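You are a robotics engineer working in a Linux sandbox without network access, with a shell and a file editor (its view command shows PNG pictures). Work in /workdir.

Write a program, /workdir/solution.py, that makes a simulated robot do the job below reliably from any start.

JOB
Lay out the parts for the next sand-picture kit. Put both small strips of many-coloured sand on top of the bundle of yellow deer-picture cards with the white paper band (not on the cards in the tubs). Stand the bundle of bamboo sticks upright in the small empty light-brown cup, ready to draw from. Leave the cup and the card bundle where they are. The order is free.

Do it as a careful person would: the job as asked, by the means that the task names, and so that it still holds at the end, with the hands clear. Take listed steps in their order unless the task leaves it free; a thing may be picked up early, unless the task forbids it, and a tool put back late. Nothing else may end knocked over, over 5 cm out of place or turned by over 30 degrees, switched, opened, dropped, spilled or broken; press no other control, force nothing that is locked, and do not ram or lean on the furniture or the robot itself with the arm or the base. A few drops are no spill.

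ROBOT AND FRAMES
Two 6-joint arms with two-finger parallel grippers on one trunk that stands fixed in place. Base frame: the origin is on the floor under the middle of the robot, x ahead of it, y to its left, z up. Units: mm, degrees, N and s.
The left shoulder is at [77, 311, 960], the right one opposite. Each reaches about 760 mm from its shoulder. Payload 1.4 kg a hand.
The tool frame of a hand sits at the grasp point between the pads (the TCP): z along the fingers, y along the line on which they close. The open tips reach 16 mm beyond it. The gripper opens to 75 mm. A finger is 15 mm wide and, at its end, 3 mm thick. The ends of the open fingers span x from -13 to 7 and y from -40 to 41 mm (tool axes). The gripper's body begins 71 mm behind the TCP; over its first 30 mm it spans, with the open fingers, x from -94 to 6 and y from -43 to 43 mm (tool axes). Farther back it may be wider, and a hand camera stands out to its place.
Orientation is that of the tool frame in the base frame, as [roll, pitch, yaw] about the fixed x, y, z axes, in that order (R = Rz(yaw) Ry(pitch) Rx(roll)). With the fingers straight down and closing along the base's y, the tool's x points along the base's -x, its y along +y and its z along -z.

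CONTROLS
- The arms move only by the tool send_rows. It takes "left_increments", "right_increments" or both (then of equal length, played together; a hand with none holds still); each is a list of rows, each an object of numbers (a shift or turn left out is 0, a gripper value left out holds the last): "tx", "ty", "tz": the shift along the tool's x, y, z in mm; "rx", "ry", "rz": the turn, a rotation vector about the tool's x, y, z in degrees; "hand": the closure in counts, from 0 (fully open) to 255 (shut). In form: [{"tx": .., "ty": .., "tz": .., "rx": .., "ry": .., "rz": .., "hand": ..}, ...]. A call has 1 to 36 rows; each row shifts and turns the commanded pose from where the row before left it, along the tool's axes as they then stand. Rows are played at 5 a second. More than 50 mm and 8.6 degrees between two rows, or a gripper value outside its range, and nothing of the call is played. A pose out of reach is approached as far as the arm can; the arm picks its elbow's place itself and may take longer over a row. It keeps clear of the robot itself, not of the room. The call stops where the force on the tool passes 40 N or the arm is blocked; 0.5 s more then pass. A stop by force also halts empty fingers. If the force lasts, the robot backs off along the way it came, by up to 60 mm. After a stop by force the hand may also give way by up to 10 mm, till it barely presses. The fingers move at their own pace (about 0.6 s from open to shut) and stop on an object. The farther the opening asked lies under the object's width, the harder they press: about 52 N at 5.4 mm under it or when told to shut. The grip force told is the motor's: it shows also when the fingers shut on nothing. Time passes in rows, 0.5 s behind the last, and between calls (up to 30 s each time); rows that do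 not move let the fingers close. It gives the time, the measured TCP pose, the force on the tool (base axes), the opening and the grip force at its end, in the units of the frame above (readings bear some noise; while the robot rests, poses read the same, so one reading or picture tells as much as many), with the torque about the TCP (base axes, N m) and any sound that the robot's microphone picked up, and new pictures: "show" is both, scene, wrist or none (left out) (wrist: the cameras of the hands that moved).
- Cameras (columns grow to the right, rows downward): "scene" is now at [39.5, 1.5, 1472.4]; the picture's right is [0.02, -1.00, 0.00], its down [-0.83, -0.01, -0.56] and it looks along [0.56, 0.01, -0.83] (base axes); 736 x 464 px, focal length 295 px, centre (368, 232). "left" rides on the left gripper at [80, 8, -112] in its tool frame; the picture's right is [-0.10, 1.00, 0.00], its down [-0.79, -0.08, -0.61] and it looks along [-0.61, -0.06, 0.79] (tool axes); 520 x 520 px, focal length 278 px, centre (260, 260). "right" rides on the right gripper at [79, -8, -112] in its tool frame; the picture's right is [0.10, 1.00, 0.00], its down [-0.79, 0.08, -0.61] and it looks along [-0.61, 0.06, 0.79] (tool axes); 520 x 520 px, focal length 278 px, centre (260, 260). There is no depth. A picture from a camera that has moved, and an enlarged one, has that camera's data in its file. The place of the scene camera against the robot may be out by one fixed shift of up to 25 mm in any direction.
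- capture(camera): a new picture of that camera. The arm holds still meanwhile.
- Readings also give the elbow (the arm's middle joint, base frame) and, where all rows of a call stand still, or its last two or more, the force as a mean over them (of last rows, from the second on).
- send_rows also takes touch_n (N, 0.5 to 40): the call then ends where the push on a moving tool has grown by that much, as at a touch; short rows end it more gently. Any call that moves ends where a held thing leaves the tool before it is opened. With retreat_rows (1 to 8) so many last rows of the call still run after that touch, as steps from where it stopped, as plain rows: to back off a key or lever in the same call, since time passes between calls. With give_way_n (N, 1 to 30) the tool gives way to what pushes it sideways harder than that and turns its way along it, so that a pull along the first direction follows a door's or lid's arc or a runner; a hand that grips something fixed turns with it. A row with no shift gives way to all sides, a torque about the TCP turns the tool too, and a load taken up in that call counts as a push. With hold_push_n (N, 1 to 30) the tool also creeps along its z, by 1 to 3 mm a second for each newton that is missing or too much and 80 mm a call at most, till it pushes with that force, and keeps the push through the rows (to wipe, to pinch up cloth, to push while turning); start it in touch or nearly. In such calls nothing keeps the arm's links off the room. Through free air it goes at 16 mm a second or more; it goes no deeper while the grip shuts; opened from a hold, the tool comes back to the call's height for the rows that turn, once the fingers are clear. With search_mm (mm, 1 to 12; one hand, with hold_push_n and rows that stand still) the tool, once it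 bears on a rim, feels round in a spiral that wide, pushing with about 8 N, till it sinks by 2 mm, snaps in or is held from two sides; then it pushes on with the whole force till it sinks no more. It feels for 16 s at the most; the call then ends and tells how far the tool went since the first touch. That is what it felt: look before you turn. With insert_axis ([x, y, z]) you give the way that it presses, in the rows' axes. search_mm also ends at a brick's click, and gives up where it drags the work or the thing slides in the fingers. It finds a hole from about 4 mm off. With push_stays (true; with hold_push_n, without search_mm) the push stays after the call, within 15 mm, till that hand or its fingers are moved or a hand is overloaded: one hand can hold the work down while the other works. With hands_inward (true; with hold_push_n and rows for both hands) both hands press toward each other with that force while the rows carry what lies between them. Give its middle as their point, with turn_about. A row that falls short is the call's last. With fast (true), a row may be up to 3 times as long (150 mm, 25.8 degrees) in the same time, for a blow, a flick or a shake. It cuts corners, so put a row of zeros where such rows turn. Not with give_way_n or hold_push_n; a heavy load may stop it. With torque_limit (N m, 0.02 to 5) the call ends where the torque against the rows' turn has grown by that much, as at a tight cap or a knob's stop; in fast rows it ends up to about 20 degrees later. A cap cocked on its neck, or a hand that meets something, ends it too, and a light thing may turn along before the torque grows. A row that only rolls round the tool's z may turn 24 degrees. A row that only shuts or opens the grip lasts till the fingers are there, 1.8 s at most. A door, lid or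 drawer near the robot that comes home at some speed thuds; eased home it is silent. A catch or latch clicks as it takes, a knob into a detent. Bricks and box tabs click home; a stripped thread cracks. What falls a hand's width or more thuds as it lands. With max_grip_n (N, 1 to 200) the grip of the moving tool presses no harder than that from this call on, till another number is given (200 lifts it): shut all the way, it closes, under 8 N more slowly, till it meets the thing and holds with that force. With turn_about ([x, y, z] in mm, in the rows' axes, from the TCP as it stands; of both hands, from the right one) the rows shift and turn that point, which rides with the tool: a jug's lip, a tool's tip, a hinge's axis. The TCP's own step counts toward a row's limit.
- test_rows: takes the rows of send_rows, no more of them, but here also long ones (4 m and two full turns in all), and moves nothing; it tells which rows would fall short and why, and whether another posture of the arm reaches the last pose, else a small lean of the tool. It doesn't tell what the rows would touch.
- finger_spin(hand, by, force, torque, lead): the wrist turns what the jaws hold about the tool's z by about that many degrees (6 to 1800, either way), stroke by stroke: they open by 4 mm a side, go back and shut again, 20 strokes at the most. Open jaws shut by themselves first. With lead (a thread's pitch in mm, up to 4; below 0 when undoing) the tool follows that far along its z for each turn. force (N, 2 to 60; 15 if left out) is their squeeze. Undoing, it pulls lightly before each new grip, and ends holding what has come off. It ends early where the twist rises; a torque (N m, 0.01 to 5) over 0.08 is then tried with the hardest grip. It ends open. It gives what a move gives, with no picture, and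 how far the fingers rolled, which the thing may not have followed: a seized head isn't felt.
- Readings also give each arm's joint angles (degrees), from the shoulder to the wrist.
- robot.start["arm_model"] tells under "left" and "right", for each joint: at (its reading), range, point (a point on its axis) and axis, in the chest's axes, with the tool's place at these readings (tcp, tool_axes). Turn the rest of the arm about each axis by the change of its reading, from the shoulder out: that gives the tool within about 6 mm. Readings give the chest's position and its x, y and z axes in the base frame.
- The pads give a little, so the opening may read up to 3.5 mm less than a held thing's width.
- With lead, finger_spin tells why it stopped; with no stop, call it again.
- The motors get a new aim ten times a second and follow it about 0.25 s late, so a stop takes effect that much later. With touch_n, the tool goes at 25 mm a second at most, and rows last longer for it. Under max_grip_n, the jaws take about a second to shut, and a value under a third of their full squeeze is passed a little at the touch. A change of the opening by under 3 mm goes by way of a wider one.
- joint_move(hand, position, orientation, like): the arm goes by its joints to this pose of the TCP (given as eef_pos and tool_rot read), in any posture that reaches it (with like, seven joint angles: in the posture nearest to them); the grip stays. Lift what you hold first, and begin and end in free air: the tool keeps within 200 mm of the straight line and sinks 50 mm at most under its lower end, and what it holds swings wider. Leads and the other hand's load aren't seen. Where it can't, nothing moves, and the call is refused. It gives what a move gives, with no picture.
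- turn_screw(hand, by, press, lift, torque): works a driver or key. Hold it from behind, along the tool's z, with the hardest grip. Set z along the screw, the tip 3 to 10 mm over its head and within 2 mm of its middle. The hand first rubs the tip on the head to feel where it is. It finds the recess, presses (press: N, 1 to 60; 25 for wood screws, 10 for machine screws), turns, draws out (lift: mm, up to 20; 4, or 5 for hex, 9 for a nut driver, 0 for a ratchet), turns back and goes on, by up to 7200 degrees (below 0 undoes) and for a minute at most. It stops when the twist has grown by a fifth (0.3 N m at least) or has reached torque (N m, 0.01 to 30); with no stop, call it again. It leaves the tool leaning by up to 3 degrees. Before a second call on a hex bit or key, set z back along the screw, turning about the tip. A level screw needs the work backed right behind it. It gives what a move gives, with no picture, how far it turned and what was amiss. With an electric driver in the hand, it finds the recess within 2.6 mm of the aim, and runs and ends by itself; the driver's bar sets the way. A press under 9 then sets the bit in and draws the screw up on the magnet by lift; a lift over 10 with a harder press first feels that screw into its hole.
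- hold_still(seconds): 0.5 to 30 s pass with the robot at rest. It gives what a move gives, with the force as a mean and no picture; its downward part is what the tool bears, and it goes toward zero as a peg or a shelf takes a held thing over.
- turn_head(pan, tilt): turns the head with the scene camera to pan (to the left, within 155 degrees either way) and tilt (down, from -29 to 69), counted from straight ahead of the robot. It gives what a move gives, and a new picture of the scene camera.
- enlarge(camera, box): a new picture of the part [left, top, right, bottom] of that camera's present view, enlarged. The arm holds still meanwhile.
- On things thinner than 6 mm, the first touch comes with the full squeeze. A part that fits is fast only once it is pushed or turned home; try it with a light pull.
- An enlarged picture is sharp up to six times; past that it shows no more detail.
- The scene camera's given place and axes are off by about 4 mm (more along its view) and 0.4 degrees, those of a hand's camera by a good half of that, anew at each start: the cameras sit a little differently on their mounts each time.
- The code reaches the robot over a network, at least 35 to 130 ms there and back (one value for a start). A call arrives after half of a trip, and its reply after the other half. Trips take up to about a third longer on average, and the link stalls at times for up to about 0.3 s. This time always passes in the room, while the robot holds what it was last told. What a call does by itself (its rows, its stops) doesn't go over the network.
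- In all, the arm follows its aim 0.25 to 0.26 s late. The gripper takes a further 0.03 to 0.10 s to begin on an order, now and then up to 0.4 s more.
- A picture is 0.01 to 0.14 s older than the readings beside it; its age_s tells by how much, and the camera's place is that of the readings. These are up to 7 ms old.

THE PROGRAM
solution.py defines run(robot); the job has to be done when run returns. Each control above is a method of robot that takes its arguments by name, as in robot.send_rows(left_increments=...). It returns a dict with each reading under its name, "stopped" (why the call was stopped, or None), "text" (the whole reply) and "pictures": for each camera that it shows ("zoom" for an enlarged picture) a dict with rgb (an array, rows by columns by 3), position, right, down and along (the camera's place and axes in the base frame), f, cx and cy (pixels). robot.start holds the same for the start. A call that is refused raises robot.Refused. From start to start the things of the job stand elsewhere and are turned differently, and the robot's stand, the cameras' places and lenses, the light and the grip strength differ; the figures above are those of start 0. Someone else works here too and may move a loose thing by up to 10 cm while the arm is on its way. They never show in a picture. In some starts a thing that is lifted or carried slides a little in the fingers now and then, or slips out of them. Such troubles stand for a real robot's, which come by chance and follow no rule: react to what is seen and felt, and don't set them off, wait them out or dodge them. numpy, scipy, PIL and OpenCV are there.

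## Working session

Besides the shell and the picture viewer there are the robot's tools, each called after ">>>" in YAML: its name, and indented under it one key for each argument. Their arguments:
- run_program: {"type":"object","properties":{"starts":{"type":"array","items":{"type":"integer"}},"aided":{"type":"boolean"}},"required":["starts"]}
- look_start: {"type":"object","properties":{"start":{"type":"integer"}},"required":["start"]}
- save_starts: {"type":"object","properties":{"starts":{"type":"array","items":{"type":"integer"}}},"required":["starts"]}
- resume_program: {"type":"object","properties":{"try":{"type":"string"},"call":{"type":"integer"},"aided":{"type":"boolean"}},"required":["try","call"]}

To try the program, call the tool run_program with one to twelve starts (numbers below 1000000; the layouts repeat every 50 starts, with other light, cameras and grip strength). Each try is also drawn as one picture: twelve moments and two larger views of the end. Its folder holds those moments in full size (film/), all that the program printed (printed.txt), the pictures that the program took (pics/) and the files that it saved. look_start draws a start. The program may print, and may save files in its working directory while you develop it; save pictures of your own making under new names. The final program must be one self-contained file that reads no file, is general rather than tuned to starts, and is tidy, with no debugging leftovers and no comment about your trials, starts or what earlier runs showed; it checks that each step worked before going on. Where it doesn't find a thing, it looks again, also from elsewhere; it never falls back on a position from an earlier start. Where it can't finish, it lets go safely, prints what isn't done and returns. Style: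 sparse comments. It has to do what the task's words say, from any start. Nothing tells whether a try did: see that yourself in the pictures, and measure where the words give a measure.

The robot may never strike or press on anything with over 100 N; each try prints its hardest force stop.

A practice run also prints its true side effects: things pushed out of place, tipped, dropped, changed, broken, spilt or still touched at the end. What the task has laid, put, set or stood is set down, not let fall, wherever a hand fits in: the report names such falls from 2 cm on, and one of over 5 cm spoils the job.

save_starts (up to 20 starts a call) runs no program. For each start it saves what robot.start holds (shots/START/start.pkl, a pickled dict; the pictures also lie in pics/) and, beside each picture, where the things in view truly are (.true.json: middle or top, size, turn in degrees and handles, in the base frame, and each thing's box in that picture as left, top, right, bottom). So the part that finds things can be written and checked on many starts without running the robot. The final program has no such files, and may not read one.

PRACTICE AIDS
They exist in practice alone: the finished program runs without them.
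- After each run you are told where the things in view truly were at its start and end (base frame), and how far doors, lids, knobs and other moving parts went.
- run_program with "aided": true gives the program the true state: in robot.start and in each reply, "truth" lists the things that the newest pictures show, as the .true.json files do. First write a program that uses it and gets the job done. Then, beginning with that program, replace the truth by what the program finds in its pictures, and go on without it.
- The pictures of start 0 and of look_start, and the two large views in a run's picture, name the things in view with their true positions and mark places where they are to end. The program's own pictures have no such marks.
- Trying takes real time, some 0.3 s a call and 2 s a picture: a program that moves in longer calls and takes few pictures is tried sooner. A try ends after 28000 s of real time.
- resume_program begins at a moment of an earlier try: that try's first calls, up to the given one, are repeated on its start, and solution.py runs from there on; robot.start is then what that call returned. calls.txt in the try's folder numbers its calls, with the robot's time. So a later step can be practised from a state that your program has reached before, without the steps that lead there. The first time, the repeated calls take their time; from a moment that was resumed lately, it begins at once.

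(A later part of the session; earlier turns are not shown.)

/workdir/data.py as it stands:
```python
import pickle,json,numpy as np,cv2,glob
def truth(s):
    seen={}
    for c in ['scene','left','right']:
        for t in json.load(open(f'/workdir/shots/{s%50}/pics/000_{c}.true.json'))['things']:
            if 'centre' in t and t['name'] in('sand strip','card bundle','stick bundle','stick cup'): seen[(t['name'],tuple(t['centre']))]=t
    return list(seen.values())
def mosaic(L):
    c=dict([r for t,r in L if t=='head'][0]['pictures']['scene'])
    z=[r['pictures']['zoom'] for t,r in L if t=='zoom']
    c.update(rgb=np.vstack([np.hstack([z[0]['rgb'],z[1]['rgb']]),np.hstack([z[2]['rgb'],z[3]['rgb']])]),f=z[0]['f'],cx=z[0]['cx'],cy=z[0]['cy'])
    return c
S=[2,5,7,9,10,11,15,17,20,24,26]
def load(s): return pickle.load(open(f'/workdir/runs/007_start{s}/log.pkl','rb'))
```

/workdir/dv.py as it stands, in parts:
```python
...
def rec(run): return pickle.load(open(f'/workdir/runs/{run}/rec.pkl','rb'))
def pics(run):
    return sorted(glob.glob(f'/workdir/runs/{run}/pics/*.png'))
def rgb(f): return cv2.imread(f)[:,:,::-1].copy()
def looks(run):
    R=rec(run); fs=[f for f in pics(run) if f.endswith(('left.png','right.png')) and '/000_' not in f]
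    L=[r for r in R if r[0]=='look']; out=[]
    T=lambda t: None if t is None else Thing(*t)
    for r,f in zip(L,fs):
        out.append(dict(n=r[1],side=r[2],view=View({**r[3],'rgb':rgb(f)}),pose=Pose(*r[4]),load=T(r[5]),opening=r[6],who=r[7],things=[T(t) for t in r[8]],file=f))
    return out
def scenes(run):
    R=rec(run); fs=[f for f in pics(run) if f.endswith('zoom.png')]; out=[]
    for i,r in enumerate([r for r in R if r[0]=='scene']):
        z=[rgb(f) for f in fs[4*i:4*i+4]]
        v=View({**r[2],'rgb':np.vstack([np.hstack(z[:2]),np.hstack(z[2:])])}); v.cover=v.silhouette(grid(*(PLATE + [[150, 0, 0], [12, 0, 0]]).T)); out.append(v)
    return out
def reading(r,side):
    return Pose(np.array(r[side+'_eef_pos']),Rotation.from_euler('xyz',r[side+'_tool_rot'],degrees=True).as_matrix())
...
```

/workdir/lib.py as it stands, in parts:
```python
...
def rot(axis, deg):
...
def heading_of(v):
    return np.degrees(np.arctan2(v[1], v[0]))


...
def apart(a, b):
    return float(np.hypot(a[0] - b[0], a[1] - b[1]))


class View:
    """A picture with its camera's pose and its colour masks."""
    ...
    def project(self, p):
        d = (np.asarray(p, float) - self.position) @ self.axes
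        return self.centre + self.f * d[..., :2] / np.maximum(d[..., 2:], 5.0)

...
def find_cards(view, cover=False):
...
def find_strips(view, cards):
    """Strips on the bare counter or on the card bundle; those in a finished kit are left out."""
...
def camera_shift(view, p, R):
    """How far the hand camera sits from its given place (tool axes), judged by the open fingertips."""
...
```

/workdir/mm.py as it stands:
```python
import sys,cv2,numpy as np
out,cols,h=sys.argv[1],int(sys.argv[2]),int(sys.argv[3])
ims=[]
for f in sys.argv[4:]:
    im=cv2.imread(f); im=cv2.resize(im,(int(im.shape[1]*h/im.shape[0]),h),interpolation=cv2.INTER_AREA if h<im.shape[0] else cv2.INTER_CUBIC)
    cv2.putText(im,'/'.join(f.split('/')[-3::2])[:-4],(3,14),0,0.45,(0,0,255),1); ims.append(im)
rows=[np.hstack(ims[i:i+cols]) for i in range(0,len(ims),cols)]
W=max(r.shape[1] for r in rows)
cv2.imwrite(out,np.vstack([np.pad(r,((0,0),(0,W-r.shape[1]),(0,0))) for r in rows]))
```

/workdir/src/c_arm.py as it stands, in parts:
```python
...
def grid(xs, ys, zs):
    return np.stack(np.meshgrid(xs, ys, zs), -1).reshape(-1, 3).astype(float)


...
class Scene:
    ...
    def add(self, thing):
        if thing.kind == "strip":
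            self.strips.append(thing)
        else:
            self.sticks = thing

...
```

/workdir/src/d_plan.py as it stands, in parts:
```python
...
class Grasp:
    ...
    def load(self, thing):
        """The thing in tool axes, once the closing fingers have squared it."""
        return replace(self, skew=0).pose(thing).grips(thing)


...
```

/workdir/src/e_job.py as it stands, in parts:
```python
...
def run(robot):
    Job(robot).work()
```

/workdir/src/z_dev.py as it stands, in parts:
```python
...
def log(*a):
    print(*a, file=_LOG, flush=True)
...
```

View /workdir/v/m.png

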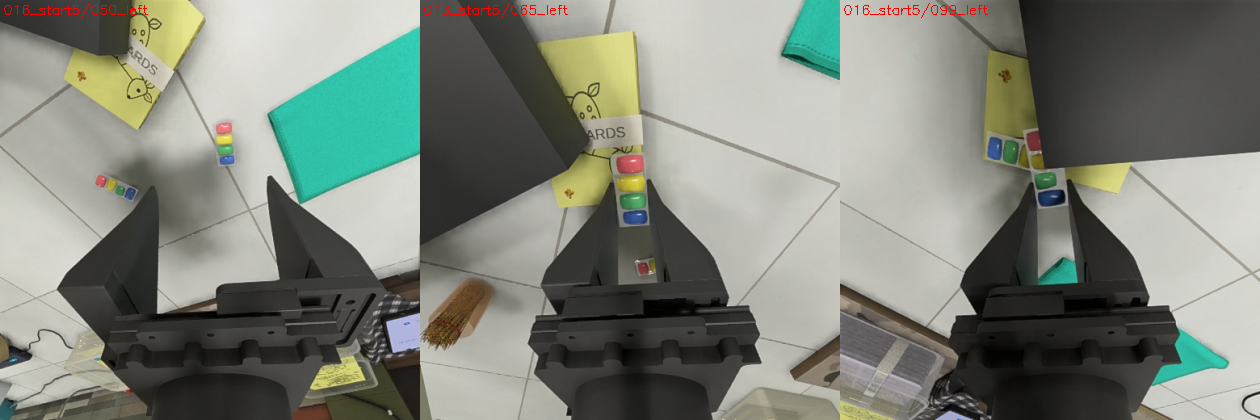

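```bash
cd /workdir; grep -n "" runs/016_start22/log.txt | sed -n '50,175p' | grep -v "truth \(stick\|card\)" | grep -v "find_c\|find_sticks" | cut -c1-190
```

```text
50: 28 t44 r bring>put>lower>line                     via0 p[ 397.9 -194.3  826.6] err[ 0.5 -0.6  0.5] tip50.6 F[ 0.  -0.7  1.6] o29.7
51:     lowered to 0.5
52: 30 t47 r bring>put>lift                           via1 p[ 398.6 -193.5  879.5] err[1.7 0.7 3.9] tip103.5 F[-1.4 -0.3 -3.3] o42.7
53: 31 t51 r survey>park>travel                       via0 p[  40.5 -512.5 1037.5] err[-1.5  2.5  0.8] tip260.7 F[-0.5 -0.5  0.3] o42.7
54:      truth sand strip [622.0, 98.0, 763.0] 120.0 0
56:      truth sand strip [654.0, 6.0, 763.0] -89.0 0
61:     find_strips ['strip [664.1  16.6 760. ] h-88 z[  0.   0. 100.] sc1.00 seen1.00', 'strip [632. 108. 760.] h120 z[  0.   0. 100.] sc1.00 seen1.00']
62:     card_slots 850 3.0s
63:     plan 850 slots ('left', Grasp(cost=9.010330578512395, width=np.float64(54.0), spare=20, turn=90, lean=48, ahead=0, height=0.5, skew=-7)) 0.5s
64: 37 t64 l bring>look_at>travel                     via0 p[577.9  43.2 884.9] err[ 1.4 -2.5  2. ] tip108.3 F[ 7.8 -3.6  1.5] o74.9
65:      truth sand strip [622.0, 98.0, 763.0] 120.0 0
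67:      truth sand strip [654.0, 6.0, 763.0] -89.0 0
70: 38 look#3 o74.9 aligned=True off[ 0.7  0.2 -0.8 -2.4  1.5  1.4  0.4 11.6 -3.4] p[590.5  51.8 888. ] shiftNone n0 0.2s
71:     find_strips ['strip [631.9 108.2 760. ] h120 z[  0.   0. 100.] sc1.00 seen1.00', 'strip [663.5  16.8 760. ] h-87 z[  0.   0. 100.] sc1.00 seen1.00']
72:     plan 850 slots ('left', Grasp(cost=9.010330578512395, width=np.float64(54.0), spare=20, turn=90, lean=48, ahead=0, height=0.5, skew=-7)) 0.3s
73: 39 t66 l bring>take>travel                        via0 p[649.6  20.  813. ] err[-4.8  2.5 -0.3] tip38.1 F[-9.2  6.1  0.5] o74.9
74:      truth sand strip [622.0, 98.0, 763.0] 120.0 0
76:      truth sand strip [654.0, 6.0, 763.0] -89.0 0
78: 40 look#4 o74.9 aligned=True off[ 1.1  0.6 -1.  -2.9  1.6  1.6 -0.8 11.6 -2.1] p[651.5  23.5 811.8] shiftNone n0 0.1s
79:     find_strips ['strip [630.4 103.7 760. ] h119 z[  0.   0. 100.] sc0.92 seen1.00', 'strip [661.5  16.2 760. ] h-87 z[  0.   0. 100.] sc0.96 seen1.00']
80: 42 t70 l bring>take>settle>line                   via0 p[650.1  17.6 786.3] err[-2.2  0.8 -2.9] tip11.5 F[-2.7  1.9  1.9] o74.9
81: 43 t71 l bring>take>settle>line                   via0 p[651.   18.5 786.6] err[-1.4  1.7 -2.7] tip11.7 F[-12.2   8.    2.2] o74.9
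82: 44 t71 l bring>take>settle>line                   via0 p[652.8  16.7 789.5] err[ 0.4 -0.1  0.2] tip14.7 F[-6.3  3.8  1. ] o74.9
83: 45 t73 l bring>take>lower>line                    via0 p[652.7  16.  781.8] err[ 0.3 -0.8  2.3] tip7.1 F[ 5.1 -2.6  1.1] o74.9
84: 46 t74 l bring>take>lower>line                    via0 p[653.5  16.2 775.7] err[ 1.1 -0.6  1.9] tip0.9 F[-6.5  4.   1.4] o74.9
85: 47 t75 l bring>take>lower>line                    via0 p[652.5  16.8 774.6] err[ 0.1 -0.   0.8] tip-0.2 F[-10.3   6.7   2.9] o74.9
86:     lowered to 0.8
87:    grip False o0.0
88:  !! SETBACK in take the fingers missed the sand strip
89: 51 t85 l free_hands>lift                          via1 p[646.5  18.6 821.5] err[ 0.2  0.9 -1.9] tip46.6 F[ 6.1 -3.4 -1.8] o12.8
90: 52 t91 l survey>park>travel                       via0 p[  38.4  544.5 1036.6] err[0.6 0.1 0.6] tip259.8 F[ 0.3  0.5 -0.8] o12.8
91:      truth sand strip [622.0, 98.0, 763.0] 120.0 0
93:      truth sand strip [662.0, -22.0, 763.0] -85.0 0
98:     find_strips ['strip [672.  -10.9 760. ] h-83 z[  0.   0. 100.] sc1.00 seen1.00', 'strip [632. 108. 760.] h120 z[  0.   0. 100.] sc1.00 seen1.00']
99:     card_slots 850 3.1s
100:     plan 850 slots ('left', Grasp(cost=3.305785123966942, width=np.float64(23.0), spare=20, turn=180, lean=40, ahead=0, height=0.5, skew=0)) 0.1s
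101: 58 t103 l bring>look_at>travel                     via0 p[586.2 186.4 884.6] err[-0.  -1.7  1.7] tip108.0 F[-3.3  0.5  0.3] o75.0
102:      truth sand strip [622.0, 98.0, 763.0] 120.0 0
104:      truth sand strip [662.0, -22.0, 763.0] -85.0 0
106: 59 look#5 o75.0 aligned=True off[ 0.9  0.3 -0.4 -3.1  1.9  1.6  0.   8.4 -3.4] p[585.3 180.4 883.8] shiftNone n0 0.2s
107:     find_strips ['strip [632.5 109.  760. ] h119 z[  0.   0. 100.] sc1.02 seen1.00', 'strip [671.9 -10.8 760. ] h-83 z[  0.   0. 100.] sc1.06 seen1.00']
108:     plan 850 slots ('left', Grasp(cost=3.305785123966942, width=np.float64(23.0), spare=20, turn=180, lean=40, ahead=0, height=0.5, skew=0)) 0.1s
109: 60 t105 l bring>take>travel                        via0 p[628.5 115.  819.3] err[ 0.  -1.2  5. ] tip43.6 F[0.1 0.8 0.6] o75.0
110:      truth sand strip [622.0, 98.0, 763.0] 120.0 0
112:      truth sand strip [662.0, -22.0, 763.0] -85.0 0
114: 61 look#6 o75.0 aligned=True off[ 0.7  0.  -0.4 -2.9  1.5  1.4 -0.1  8.3 -3.2] p[627.8 114.4 821. ] shiftNone n0 0.1s
115:     find_strips ['strip [632.5 108.2 760. ] h119 z[  0.   0. 100.] sc1.03 seen1.00', 'strip [671.4 -10.9 760. ] h-82 z[  0.   0. 100.] sc1.12 seen1.00']
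116: 63 t111 l bring>take>settle>line                   via0 p[628.1 116.5 790.4] err[-0.3  1.2  0.2] tip14.7 F[ 7.  -1.4  1.1] o43.4
117: 64 t112 l bring>take>lower>line                    via0 p[628.1 115.1 783. ] err[-0.3 -0.3  2.6] tip7.2 F[-15.3   3.3   1.2] o43.4
118: 65 t113 l bring>take>lower>line                    via0 p[630.7 116.1 780.7] err[2.3 0.7 5.9] tip4.9 F[ 1.8 -0.3  0.9] o43.4
119:     lowered to 5.9
120:  !! SETBACK in take the fingers did not get down beside the sand strip
121: 67 t117 l free_hands>lift                          via1 p[630.3 116.8 829.9] err[0.1 0.7 0.1] tip54.1 F[-1.8  1.1 -2.1] o56.5
122: 68 t122 l survey>park>travel                       via0 p[  42.7  537.3 1038.6] err[ 2.6 -1.4  4.1] tip261.7 F[-0.1  4.6  3.7] o56.5
123:      truth sand strip [622.0, 98.0, 763.0] 120.0 0
125:      truth sand strip [662.0, -22.0, 763.0] -85.0 0
130:     find_strips ['strip [672.  -10.9 760. ] h-83 z[  0.   0. 100.] sc1.00 seen1.00', 'strip [632.1 108.  760. ] h120 z[  0.   0. 100.] sc1.01 seen1.00']
131:     card_slots 850 3.2s
132:     plan 850 slots ('right', Grasp(cost=7.260330578512396, width=np.float64(54.0), spare=20, turn=90, lean=48, ahead=0, height=0.5, skew=0)) 0.4s
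133: 74 t135 r bring>look_at>travel                     via0 p[590.8 -51.4 887.6] err[0.8 2.  4.7] tip111.0 F[3.6 2.2 1.3] o74.5
134:      truth sand strip [622.0, 98.0, 763.0] 120.0 0
136:      truth sand strip [662.0, -22.0, 763.0] -85.0 0
139: 75 look#7 o74.5 aligned=True off[ 0.2 -0.2 -0.  -1.9  0.7 -0.3  2.8 11.5 -0.8] p[590.4 -51.4 885.3] shift[2.8 0.5 3.3] n3 0.2s
140:     find_strips ['strip [671.5 -11.2 760. ] h-83 z[  0.   0. 100.] sc0.99 seen1.00', 'strip [632.  107.7 760. ] h120 z[  0.   0. 100.] sc1.01 seen1.00']
141:     plan 850 slots ('right', Grasp(cost=7.260330578512396, width=np.float64(54.0), spare=20, turn=90, lean=48, ahead=0, height=0.5, skew=0)) 0.3s
142: 76 t138 r bring>take>travel                        via0 p[664.6 -14.2 814.7] err[ 2.2 -1.9  1.4] tip39.9 F[5.4 2.1 0.4] o74.5
143:      truth sand strip [622.0, 98.0, 763.0] 120.0 0
145:      truth sand strip [662.0, -22.0, 763.0] -85.0 0
147: 77 look#8 o74.5 aligned=True off[ 0.  -0.2  0.  -1.8  0.7 -0.5  2.7 11.6 -0.5] p[664.8 -16.4 814.1] shift[2.8 0.5 3.3] n3 0.1s
148:     find_strips ['strip [670.9 -11.3 760. ] h-83 z[  0.   0. 100.] sc1.00 seen1.00']
149: 79 t141 r bring>take>settle>line                   via0 p[662.2 -15.5 790.7] err[ 0.4 -3.1  1.4] tip15.9 F[ 7.3  2.7 -0.1] o74.5
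150: 80 t142 r bring>take>settle>line                   via0 p[662.4 -13.5 790.1] err[ 0.6 -1.1  0.8] tip15.3 F[-6.6 -4.   1.5] o74.5
151: 81 t143 r bring>take>lower>line                    via0 p[662.1 -13.2 783.8] err[ 0.3 -0.8  3.7] tip9.0 F[-1.4  0.4  2.3] o74.5
152: 82 t145 r bring>take>lower>line                    via0 p[662.6 -13.2 776.9] err[ 0.8 -0.8  3.1] tip2.1 F[ 2.3  0.4 -0.4] o74.5
153: 83 t146 r bring>take>lower>line                    via0 p[662.9 -13.5 776.3] err[ 1.1 -1.1  2.5] tip1.5 F[-1.4 -1.3  2.5] o74.5
154:     lowered to 2.5
155:    grip True o50.8
156: 86 t151 r bring>take>lift                          via1 p[663.2 -16.2 810.2] err[-1.6 -3.6 -1.9] tip35.4 F[ 0.4  0.4 -1.6] o50.8
157: 87 t154 r bring>put>travel                         via2 p[387.7 -40.6 828.5] err[-2.4 -5.2  0.2] tip53.6 F[ 0.  -0.5  2.6] o50.8
158:      truth sand strip [622.0, 98.0, 763.0] 120.0 0
160:      truth sand strip [381.0, -41.0, 818.0] -22.0 1
163: 88 look#9 o50.8 aligned=True off[-0.  -0.2  0.  -1.9  0.7 -0.4  2.2 11.8  1.3] p[387.8 -40.2 830.8] shift[2.8 0.5 3.3] n3 0.1s
165: 89 t157 r bring>put>settle>line                    via0 p[388.6 -39.7 809.8] err[-1.6 -1.7  0.6] tip34.9 F[-0.6 -0.2  1.9] o50.8
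166: 90 t158 r bring>put>settle>line                    via0 p[388.7 -39.4 809.4] err[-1.6 -1.4  0.1] tip34.6 F[-2.5 -1.3  2.3] o50.8
167: 91 t158 r bring>put>settle>line                    via0 p[390.7 -39.  810.4] err[ 0.4 -1.   1.1] tip35.6 F[-1.3 -0.4  0.9] o50.8
168: 92 t160 r bring>put>lower>line                     via0 p[390.4 -38.4 800.8] err[ 0.1 -0.4  0.4] tip26.0 F[-0.4 -0.1  2.2] o50.8
169: 93 t160 r bring>put>lower>line                     via0 p[391.2 -37.7 796.2] err[0.9 0.3 1.9] tip21.4 F[ 0.2 -0.2  3. ] o50.8
170: 94 t161 r bring>put>lower>line                     via0 p[390.9 -37.4 795.8] err[0.6 0.7 1.5] tip21.0 F[-0.2 -1.2  2.7] o50.8
171:     lowered to 1.5
172: 96 t164 r bring>put>lift                           via1 p[393.4 -36.  835.4] err[2.5 1.2 3.5] tip60.7 F[-0.8 -0.4 -2.5] o64.0
173: 97 t170 r survey>park>travel                       via2 p[  42.8 -514.7 1035. ] err[ 2.6 -2.1 -2.8] tip258.2 F[ 1.1  1.2 -1.6] o64.0
174:      truth sand strip [622.0, 98.0, 763.0] 120.0 0
```

```bash
cd /workdir; python3 - <<'E'
from dv import *
L=looks('016_start22'); print([ (i,l['file'].split('/')[-1]) for i,l in enumerate(L)])
import subprocess
subprocess.run(['python3','mm.py','v/m.png','4','380']+[L[i]['file'] for i in (3,4,5,6)])
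E
grep -h "look#" runs/01[0-6]*/log.txt | grep "o7[3-5]" | awk '{print ($0 ~ /shiftNone/) ? "none" : "ok"}' | sort | uniq -c
```

```text
[(0, '011_right.png'), (1, '013_right.png'), (2, '026_right.png'), (3, '047_left.png'), (4, '049_left.png'), (5, '072_left.png'), (6, '074_left.png'), (7, '091_right.png'), (8, '093_right.png'), (9, '106_right.png'), (10, '124_left.png'), (11, '127_left.png'), (12, '138_left.png')]
     19 none
    204 ok
```

View /workdir/v/m.png

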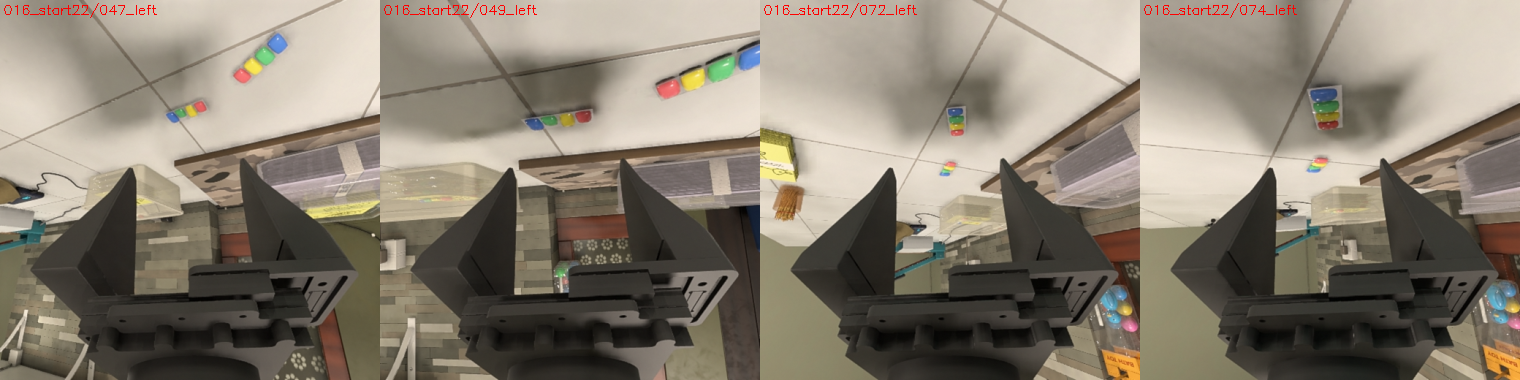

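```bash
cd /workdir; cat > t23.py <<'E'
from dv import *
import sys
rows=[]
for run in sorted(glob.glob('runs/01[0356]_start*')):
    run=run.split('/')[1]
    try: L=looks(run); S=scenes(run)
    except Exception as e: print(run,e); continue
    cards=find_cards(S[0]); H=find_strips(S[0],cards)
    txt=[l for l in open(f'runs/{run}/log.txt') if 'look#' in l]
    for l,t in zip(L,txt):
        if l['load'] is not None or l['opening']<70: continue
        lean=np.degrees(np.arccos(-l['pose'].R[2,2]))
        ss=find_strips(l['view'],cards)
        if not ss: continue
        s=min(ss,key=lambda s:apart(s.foot,l['pose'].p)); h=min(H,key=lambda h:apart(h.foot,s.foot))
        if apart(h.foot,s.foot)<12 and apart(s.foot,l['pose'].p)<100 and s.foot[2]<770:
            d=(s.foot-h.foot)@rot(2,heading_of(-l['pose'].R[:,0]))
            rows.append((lean,l['pose'].p[2]<850,d[0],d[1],s.score,'None' in t))
            if np.hypot(*d[:2])>1.8 or abs(s.score-1)>0.035: print(run,l['n'],'lean %.0f'%lean,d[:2],'%.2f'%s.score,'None' in t)
r=np.array(rows,float)
for lo,hi in((0,12),(12,25),(25,38),(38,60)):
  for near in (0,1):
    m=(r[:,0]>=lo)&(r[:,0]<hi)&(r[:,1]==near)&(r[:,5]==0)
    if m.any(): print(lo,hi,near,m.sum(),np.round(r[m,2:5].mean(0),2).tolist(),np.round(r[m,2:5].std(0),2).tolist())
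E
python3 t23.py; python3 - <<'E'
from dv import *
for s in range(30):
    st=pickle.load(open(f'shots/{s}/start.pkl','rb')); o=[]
    for side in('left','right'):
        P=reading(st,side); o.append(camera_shift(View(st['pictures'][side]),P.p,P.R))
    print(s,*o, end=' | ')
E
```

```text
010_start0 43 lean 43 [ 1.2 -1. ] 1.07 False
010_start4 43 lean 46 [1.4 0.9] 1.07 False
010_start6 42 lean 46 [ 0.8 -0.2] 1.05 False
010_start7 44 lean 40 [ 0.9 -0.3] 1.04 False
015_start20 46 lean 46 [1.5 0.3] 1.07 True
016_start17 70 lean 49 [0.4 0.3] 1.04 False
016_start22 40 lean 47 [-2.5 -0.7] 0.96 True
016_start22 106 lean 32 [ 1.4 -2.5] 0.99 False
0 12 0 26 [0.03, 0.05, 1.0] [0.16, 0.32, 0.0]
0 12 1 24 [-0.01, 0.07, 1.0] [0.22, 0.31, 0.0]
12 25 0 16 [-0.0, 0.07, 1.01] [0.23, 0.23, 0.01]
12 25 1 13 [0.09, 0.21, 1.0] [0.26, 0.4, 0.01]
25 38 0 9 [-0.03, 0.22, 1.02] [0.29, 0.36, 0.01]
25 38 1 10 [0.04, -0.44, 1.01] [0.6, 0.74, 0.01]
38 60 1 10 [0.56, 0.24, 1.04] [0.45, 0.55, 0.02]
0 [3.2 0.8 0.9] None | 1 None None | 2 [-1.4 -0.3  2.3] [-1.9 -2.8  0.5] | 3 [ 1.2  0.7 -1.7] None | 4 [ 0.7 -0.4  3.8] [-0.7  0.1  5.5] | 5 [ 0.4 -0.5 -1.7] None | 6 [-1.  -1.  -0.3] [-3.3  1.2  4.4] | 7 None None | 8 [ 3.9  0.7 -3.3] [ 0.   0.6 -1. ] | 9 [ 1.6 -1.3  3.1] [-2.5  1.9  3.1] | 10 [ 0.7 -1.7 -1.8] None | 11 [ 0.1 -0.8  2.1] None | 12 [-2.7 -1.6  5. ] None | 13 [ 0.6 -1.   0.8] [-0.8  1.4  0.6] | 14 [ 1.2 -1.3 -1.7] [ 2.3 -0.1 -2.8] | 15 [ 1.3 -1.5 -2.4] [ 5.1 -2.3 -1.1] | 16 [-1.2  0.4 -1.2] None | 17 [-2.5 -0.1  0.3] [-1.3  1.7  0.4] | 18 [ 1.8  0.6 -1.9] [-1.3 -2.9 -0.9] | 19 [0.4 1.2 0.6] [-3.5 -1.1  3. ] | 20 [ 2.   0.  -1.7] [ 2.6  1.7 -1.2] | 21 [-3.8 -2.2  0.5] [ 2.   1.  -4.3] | 22 [-2.2  3.1  4.7] [2.9 0.8 3.7] | 23 [ 0.8  1.9 -0.1] None | 24 [ 1.1 -1.9 -0.2] [ 1.1  1.4 -1.6] | 25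 [ 0.7  2.3 -4.1] None | 26 None None | 27 [-1.   1.2  1.4] [-0.6 -1.1  3.6] | 28 [0.  0.7 0.8] None | 29 [-0.3 -0.1 -0.8] [-1.3  2.7  3.3] | 
```

```bash
cd /workdir; cat > t24.py <<'E'
from dv import *
for run in sorted(glob.glob('runs/01[0356]_start*')):
    run=run.split('/')[1]; s=int(run.split('start')[1]); R=rec(run)
    fs=[f for f in pics(run) if f.endswith(('left.png','right.png')) and '/000_' not in f]
    calls=[r for r in R if r[0]=='call' and r[2]=='send_rows' and r[3].get('show')]
    st=pickle.load(open(f'shots/{s}/start.pkl','rb'))
    for side in('left','right'):
        P=reading(st,side); s0=camera_shift(View(st['pictures'][side]),P.p,P.R); o=[]
        for c,f in zip(calls,fs):
            if side+'_increments' in c[3] and c[4][side+'_opening']>74:
                P=reading(c[4],side); x=camera_shift(View({**c[4]['pictures'][side],'rgb':rgb(f)}),P.p,P.R)
                o.append(x)
        g=[x for x in o if x is not None]
        if g: print(s,side[0],len(g),len(o),'spread',np.ptp(g,axis=0),'start-run',None if s0 is None else s0-np.median(g,0))
E
python3 t24.py | awk '{printf "%s | ", $0; if (NR%2==0) print ""}'
```

```text
0 l 3 4 spread [0.4 2.7 0.5] start-run [0.6 1.9 0.6] | 0 r 2 2 spread [0.  0.1 0.6] start-run None | 
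2 l 1 2 spread [0. 0. 0.] start-run [ 1.3 -1.4  0.1] | 2 r 4 4 spread [2.  1.4 0.3] start-run [-0.6  0.1  0.1] | 
3 l 3 4 spread [0.1 1.3 0.9] start-run [-0.2  0.3  0. ] | 3 r 1 2 spread [0. 0. 0.] start-run None | 
4 l 3 4 spread [0.6 0.2 1.5] start-run [ 0.9 -0.3 -0.3] | 4 r 2 2 spread [0.2 0.  0. ] start-run [0.  0.1 0.2] | 
6 l 1 2 spread [0. 0. 0.] start-run [-0.6  0.5 -0.1] | 6 r 1 4 spread [0. 0. 0.] start-run [-0.   0.3 -0. ] | 
7 l 2 2 spread [0.1 0.2 0.1] start-run None | 7 r 2 4 spread [0.6 0.2 0.2] start-run None | 
0 l 4 4 spread [0.9 2.4 0.7] start-run [0.6 0.6 1. ] | 0 r 2 2 spread [0.1 0.5 0.7] start-run None | 
1 l 5 6 spread [1.4 3.3 0.4] start-run None | 10 l 1 2 spread [0. 0. 0.] start-run [-0.6 -2.5  0.7] | 
10 r 3 4 spread [0.  0.2 0.9] start-run None | 11 l 2 4 spread [0.3 0.1 0.2] start-run [ 1.7 -0.1 -0.6] | 
11 r 2 2 spread [0.1 0.4 0.4] start-run None | 12 l 2 4 spread [1.1 0.2 0.8] start-run [-0.3 -0.6  0.5] | 
12 r 2 2 spread [0.5 0.1 0.1] start-run None | 13 l 1 2 spread [0. 0. 0.] start-run [ 0.7 -0.5 -0.1] | 
13 r 4 4 spread [0.1 0.7 0.5] start-run [-0.3  0.7 -0.1] | 14 l 3 4 spread [0.9 0.5 0.6] start-run [0.3 0.1 0.6] | 
14 r 2 2 spread [0.1 0.  0.1] start-run [ 0.7 -0.2  0. ] | 15 l 3 4 spread [0.4 0.4 0.3] start-run [0.7 0.8 0.1] | 
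15 r 2 2 spread [0.1 0.  0.3] start-run [ 1.  -0.4  0.3] | 8 l 1 2 spread [0. 0. 0.] start-run [-0.5  0.1  0.5] | 
8 r 3 4 spread [1.1 0.2 0.1] start-run [ 0.5 -0.2  0.1] | 9 l 1 2 spread [0. 0. 0.] start-run [-0.1  0.5  0.5] | 
9 r 4 4 spread [1.1 0.7 0.3] start-run [-0.2 -0.8  0.2] | 1 l 3 4 spread [1.  2.  0.3] start-run None | 
16 l 3 4 spread [1.  0.3 1.7] start-run [-0.2 -0.  -0.5] | 17 r 2 2 spread [0.1 0.1 0.2] start-run [ 0.2 -0.1 -0.1] | 
18 l 1 2 spread [0. 0. 0.] start-run [0.2 0.1 0.4] | 18 r 2 4 spread [0.  0.2 0.1] start-run [ 0.2 -0.   0.3] | 
19 l 1 2 spread [0. 0. 0.] start-run [-0.3  0.1  0. ] | 19 r 4 4 spread [0.9 1.7 0.7] start-run [-0.3 -0.3 -0.4] | 
20 r 3 4 spread [1.1 0.5 0.8] start-run [0.2 0.1 0.4] | 21 l 1 2 spread [0. 0. 0.] start-run [ 0.1 -0.  -0.4] | 
21 r 4 4 spread [0.6 1.1 0.7] start-run [ 0.6  0.1 -0.5] | 22 r 2 2 spread [0.2 0.1 0.1] start-run [0.5 0.3 0.3] | 
23 l 3 4 spread [0.5 0.2 0.8] start-run [ 0.2 -0.3 -0.4] | 23 r 2 2 spread [0.1 0.2 0.5] start-run None | 
24 r 2 2 spread [0.3 1.  0.1] start-run [0.1 0.  0.1] | 25 l 2 2 spread [0.3 0.  0.3] start-run [ 0.1 -0.1  0.1] | 
25 r 3 4 spread [0.  0.6 0.7] start-run None | 5 l 2 2 spread [0.2 0.2 0.4] start-run [-1.5  1.3  0.5] | 
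5 r 2 2 spread [0.  0.1 0.9] start-run None | 1 l 5 7 spread [1.6 1.9 1. ] start-run None | 
17 l 3 4 spread [0.5 0.8 0.7] start-run [-0.7 -0.7 -0.5] | 17 r 2 2 spread [0.1 0.2 0.1] start-run [ 0.2 -0.3 -0.2] | 
22 l 1 6 spread [0. 0. 0.] start-run [-0.2  0.4  1.3] | 22 r 3 4 spread [0.5 0.6 1. ] start-run [0.1 0.3 0.5] | 
24 l 3 4 spread [1.9 1.2 0.5] start-run [-1.3 -1.2  1.4] | 24 r 2 2 spread [0.3 0.4 0. ] start-run [-0.1 -0.4  0.3] | 
26 l 3 4 spread [0.4 0.9 0.9] start-run None | 26 r 1 2 spread [0. 0. 0.] start-run None | 
5 l 10 33 spread [2.3 1.4 1.3] start-run [-1.6  1.   1.1] | 5 r 2 2 spread [0.3 0.1 0.3] start-run None | 
```

```bash
cd /workdir; cat > t25.py <<'E'
from dv import *
import data
def plate_shift(view, corner):
    grey=np.log(cv2.GaussianBlur(view.rgb.astype(np.float32).mean(2),(0,0),1)+8)
    def step(points,out):
        a,b=(view.project(points+s*np.array(out)).astype(np.float32) for s in (2,-2))
        f=lambda uv: cv2.remap(grey,uv.reshape(len(uv),-1,2)-0.5,None,cv2.INTER_LINEAR)
        return (f(a)-f(b)).mean(1)
    d=np.arange(-45,45.1,0.5)
    front=grid([corner[0]],np.linspace(-400,400,81),[corner[2]])
    sx=step(front+d[:,None,None]*[1,0,0],[1,0,0]); dx=d[sx.argmax()]
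    o=[dx,sx.max()]
    for s in(1,-1):
        side=grid(corner[0]+dx-np.arange(3,25,2),[s*corner[1]],[corner[2]])
        sy=step(side+d[:,None,None]*[0,1,0],[0,s,0]); o+=[d[sy.argmax()],sy.max()]
    return np.array(o)
done=set()
for run in sorted(glob.glob('runs/01[0356]_start*')):
    run=run.split('/')[1]; s=int(run.split('start')[1])
    if s in done: continue
    done.add(s); v=scenes(run)[0]; R=rec(run)
    call=[r for r in R if r[0]=='call' and r[2]=='turn_head'][0]
    T=[t for t in call[4]['truth'] if t['name']=='sand strip']; H=find_strips(v,None)
    sh=np.mean([min((h.foot-t['centre'] for t in T),key=lambda d:np.linalg.norm(d)) for h in H],0)
    cam=v.position-np.array(call[4]['pictures']['scene']['position'])
    o=plate_shift(v,[165,432,830]); print(s,'shift',sh[:2],'camz %.1f'%v.position[2],'front %.1f left %.1f right %.1f'%(o[0]-sh[0],o[2]-sh[1],o[4]-sh[1]),np.round(o[1::2],2).tolist())
    if s in(5,22): cv2.imwrite(f'v/h{s}.png',v.rgb[560:,:,::-1])
E
python3 t25.py; python3 mm.py v/m.png 1 300 v/h5.png v/h22.png
```

```text
0 shift [-11.5  20.7] camz 1466.2 front 4.0 left 21.3 right -20.7 [0.32, 0.51, 1.02]
2 shift [ -9.  -17.5] camz 1467.0 front 11.5 left 22.0 right -20.0 [0.61, 0.33, 0.66]
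3 shift [ -3.7 -14.3] camz 1464.4 front 3.7 left 18.8 right -23.2 [0.22, 0.48, 1.06]
4 shift [-13.4 -10.8] camz 1460.8 front 12.4 left 19.3 right -22.7 [0.57, 0.23, 0.77]
6 shift [  9.1 -14.3] camz 1467.7 front 9.9 left 18.3 right -23.7 [0.55, 0.41, 0.98]
7 shift [-11.4  -3.4] camz 1466.9 front 40.9 left 9.9 right 44.9 [0.49, 0.16, 0.03]
1 shift [-15.7  10.7] camz 1464.8 front 3.7 left 19.8 right -17.7 [0.8, 1.24, 1.29]
10 shift [  7.5 -20.8] camz 1467.0 front 9.5 left 19.3 right -22.7 [0.59, 0.4, 0.96]
11 shift [-21.4  -6.6] camz 1469.8 front 2.9 left 21.6 right -21.4 [0.33, 0.39, 1.03]
12 shift [-10.8 -11.7] camz 1464.4 front 12.3 left 20.2 right -22.3 [0.6, 0.34, 0.77]
13 shift [ -2.6 -13.1] camz 1468.3 front 10.6 left 17.1 right -24.9 [0.36, 0.32, 0.87]
14 shift [-17.9  -0.7] camz 1465.3 front 57.9 left 8.2 right 14.7 [0.65, 0.1, 0.06]
15 shift [-20.6   1.4] camz 1467.6 front 2.1 left 25.6 right -16.9 [0.39, 0.34, 0.87]
8 shift [16.6  6.4] camz 1476.0 front 9.9 left 19.6 right -22.4 [0.65, 0.42, 0.94]
9 shift [ 2.2 17.2] camz 1469.2 front 10.3 left 21.8 right -20.2 [0.69, 0.45, 0.94]
16 shift [19.   0.6] camz 1467.3 front 8.5 left 18.9 right -23.6 [0.2, 0.36, 1.12]
17 shift [  6.3 -24.7] camz 1465.1 front 3.7 left 22.7 right -19.3 [0.3, 0.45, 1.05]
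18 shift [ 6.1 12.3] camz 1466.9 front 10.4 left 22.2 right -20.3 [0.78, 0.43, 0.87]
19 shift [-12.4 -13.6] camz 1474.9 front 56.4 left -2.9 right 17.1 [0.41, 0.07, 0.03]
20 shift [14.2  7.6] camz 1464.7 front 5.3 left 21.9 right -20.6 [0.26, 0.37, 0.8]
21 shift [12.2 -8. ] camz 1456.1 front 8.8 left 24.0 right -18.5 [0.54, 0.62, 0.98]
22 shift [10.2 10.3] camz 1466.1 front 10.8 left 21.7 right -20.3 [0.7, 0.5, 0.96]
23 shift [ -5.4 -10.3] camz 1474.8 front 40.4 left -5.2 right 14.3 [0.45, 0.16, 0.03]
24 shift [ 16.2 -12. ] camz 1470.8 front 9.3 left 21.5 right -20.5 [0.7, 0.46, 0.95]
25 shift [ 21.7 -10. ] camz 1474.4 front 8.8 left 20.5 right -21.0 [0.74, 0.49, 1.02]
5 shift [ 12.9 -14.3] camz 1465.9 front 3.1 left 20.3 right -21.7 [0.8, 1.23, 1.28]
26 shift [  5.5 -10.3] camz 1465.8 front 4.5 left 16.8 right -21.7 [0.64, 1.05, 1.07]
```

View /workdir/v/m.png

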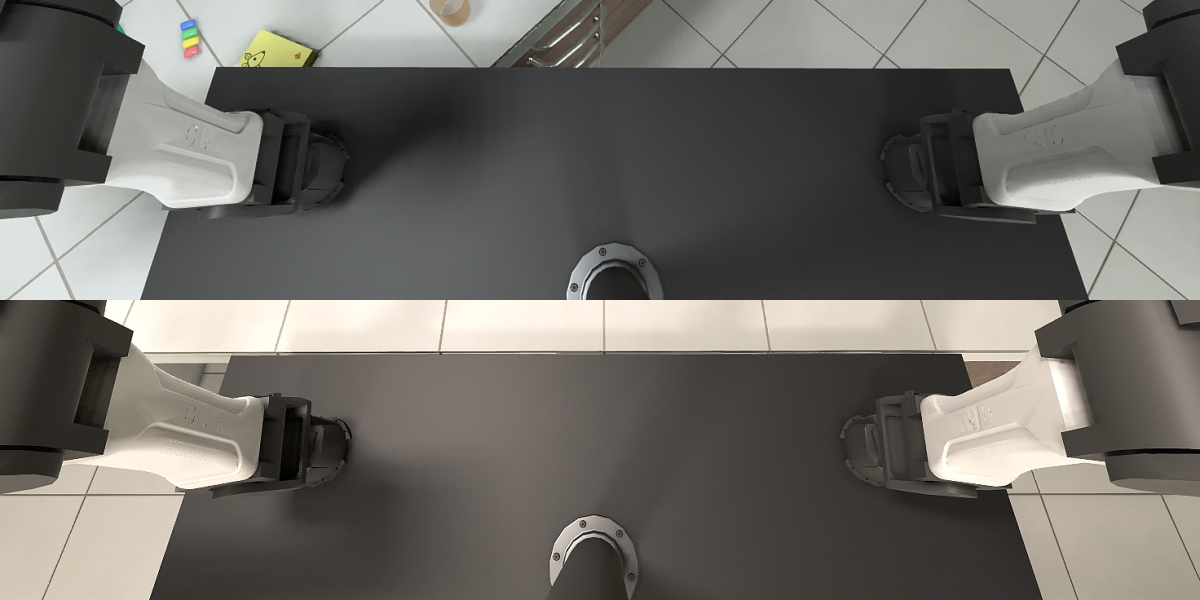

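```bash
cd /workdir; cat > t25.py <<'E'
from dv import *
import data
def plate_shift(view):
    grey = np.log(view.rgb.astype(np.float32).mean(2) + 8)
    steps = np.arange(-36, 36, 0.5)
    x, y, z = 164,434,856

    def edge(points, outward):
        uv = view.project(points + steps[:, None, None] * np.array(outward)).astype(np.float32) - 0.5
        profile = cv2.remap(grey, uv, None, cv2.INTER_LINEAR)
        change = np.percentile(abs(profile[6:] - profile[:-6]), 60, axis=1)
        first = np.argmax(change > 0.15)
        return steps[3 + first + change[first:first + 6].argmax()] if first else np.nan

    front = edge(grid([x], np.linspace(-400, 400, 81), [z]), [1, 0, 0])
    left, right = (edge(grid(np.linspace(-25, -5, 9), [s * y], [z]), [0, s, 0]) for s in (1, -1))
    l2, r2 = (edge(grid(np.nan_to_num(front)+np.linspace(145, 160, 9), [s * y], [z]), [0, s, 0]) for s in (1, -1))
    return front,left,-right,l2,-r2
done=set()
for run in sorted(glob.glob('runs/01[0356]_start*')):
    run=run.split('/')[1]; s=int(run.split('start')[1])
    if s in done: continue
    done.add(s); v=scenes(run)[0]; R=rec(run)
    call=[r for r in R if r[0]=='call' and r[2]=='turn_head'][0]
    T=[t for t in call[4]['truth'] if t['name']=='sand strip']; H=find_strips(v,None)
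    sh=np.mean([min((h.foot-t['centre'] for t in T),key=lambda d:np.linalg.norm(d)) for h in H],0)
    print(s,np.array(plate_shift(v))-sh[[0,1,1,1,1]],end=' | ')
E
python3 t25.py
```

```text
0 [ 0.  -0.2 -1.2  0.3 -1.2] | 2 [-0.5  2.5  1.   2.   1. ] | 3 [ 0.2  nan  nan -1.2 -2.2] | 4 [-0.6 -0.7  nan -0.2 -2.2] | 6 [ 0.9 -2.2 -3.7 -1.2 -3.2] | 7 [ 0.4 -0.1 -1.6  0.4 -1.1] | 1 [ 0.2 -1.2  2.8 -1.2  2.3] | 10 [-0.  -0.7 -2.2  0.3 -1.7] | 11 [-0.6  1.1 29.1  1.6 -0.4] | 12 [ 0.3 -0.3 -1.3  1.2 -1.3] | 13 [ 1.1 -3.9 -5.9 -2.4 -4.4] | 14 [-0.6  2.7  0.7  2.7  0.2] | 15 [-1.4  5.6  4.6  4.6  3.1] | 8 [-0.6 -0.9 -2.9 -0.4 -2.9] | 9 [-0.7  0.8 -1.2  0.3  0.3] | 16 [ 3.  -2.6 -4.6 -1.1 -3.1] | 17 [-1.3  4.2  2.7  3.2  1.7] | 18 [-0.1  2.2 -0.8  0.7 -0.8] | 19 [-1.6  2.1  1.1  1.6  0.6] | 20 [ 0.3  0.9 -0.1  1.9 -0.1] | 21 [-1.7  4.   2.5  3.5  2. ] | 22 [ 0.8  0.2  0.2  1.7 -0.3] | 23 [-0.1  0.8 -1.2  0.8 -0.7] | 24 [-1.2  2.   1.   2.5  0.5] | 25 [-0.2  1.  -0.   1.5 -0.5] | 5 [-1.4  1.3 -0.7  0.8 -1.2] | 26 [-1.5 -3.7 -1.7 -2.7 -0.7] | 
```

```bash
cd /workdir; python3 - <<'E'
from dv import *
from collections import defaultdict
D=defaultdict(list)
for run in sorted(glob.glob('runs/01[356]_start*')):
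    run=run.split('/')[1]
    if run in('016_start5','015_start5','015_start24'): continue
    for r in rec(run):
        if r[0]=='move':
            k=r[2].split('>'); k=k[-2] if k[-1]=='line' else k[-1] if k[-2]!='park' else 'park'
            D[k].append((np.linalg.norm(r[3]),abs(r[4]).max(),run,r[1]))
for k,v in D.items():
    a=np.array([x[:2] for x in v]); print(k,len(v),np.percentile(a[:,0],[50,90,99,100]),np.percentile(a[:,1],[50,90,99,100]),[x[2:] for x in sorted(v)[-2:]])
E
```

```text
park 123 [2.6 5.1 7.4 9.1] [0.7 1.  1.6 1.7] [('016_start24', 82), ('016_start26', 86)]
travel 216 [ 2.8  4.9  9.2 10.8] [0.6 1.2 2.4 3.2] [('015_start17', 21), ('013_start0', 21)]
settle 231 [ 2.1  4.5 19.7 22. ] [0.4 1.1 5.2 5.8] [('013_start1', 90), ('013_start1', 91)]
lower 452 [1.4 2.8 5.  6.7] [0.3 0.6 1.2 1.5] [('016_start22', 65), ('016_start17', 84)]
lift 141 [ 2.4  4.7  6.2 15.3] [0.5 0.8 1.4 1.6] [('013_start1', 19), ('016_start26', 31)]
```

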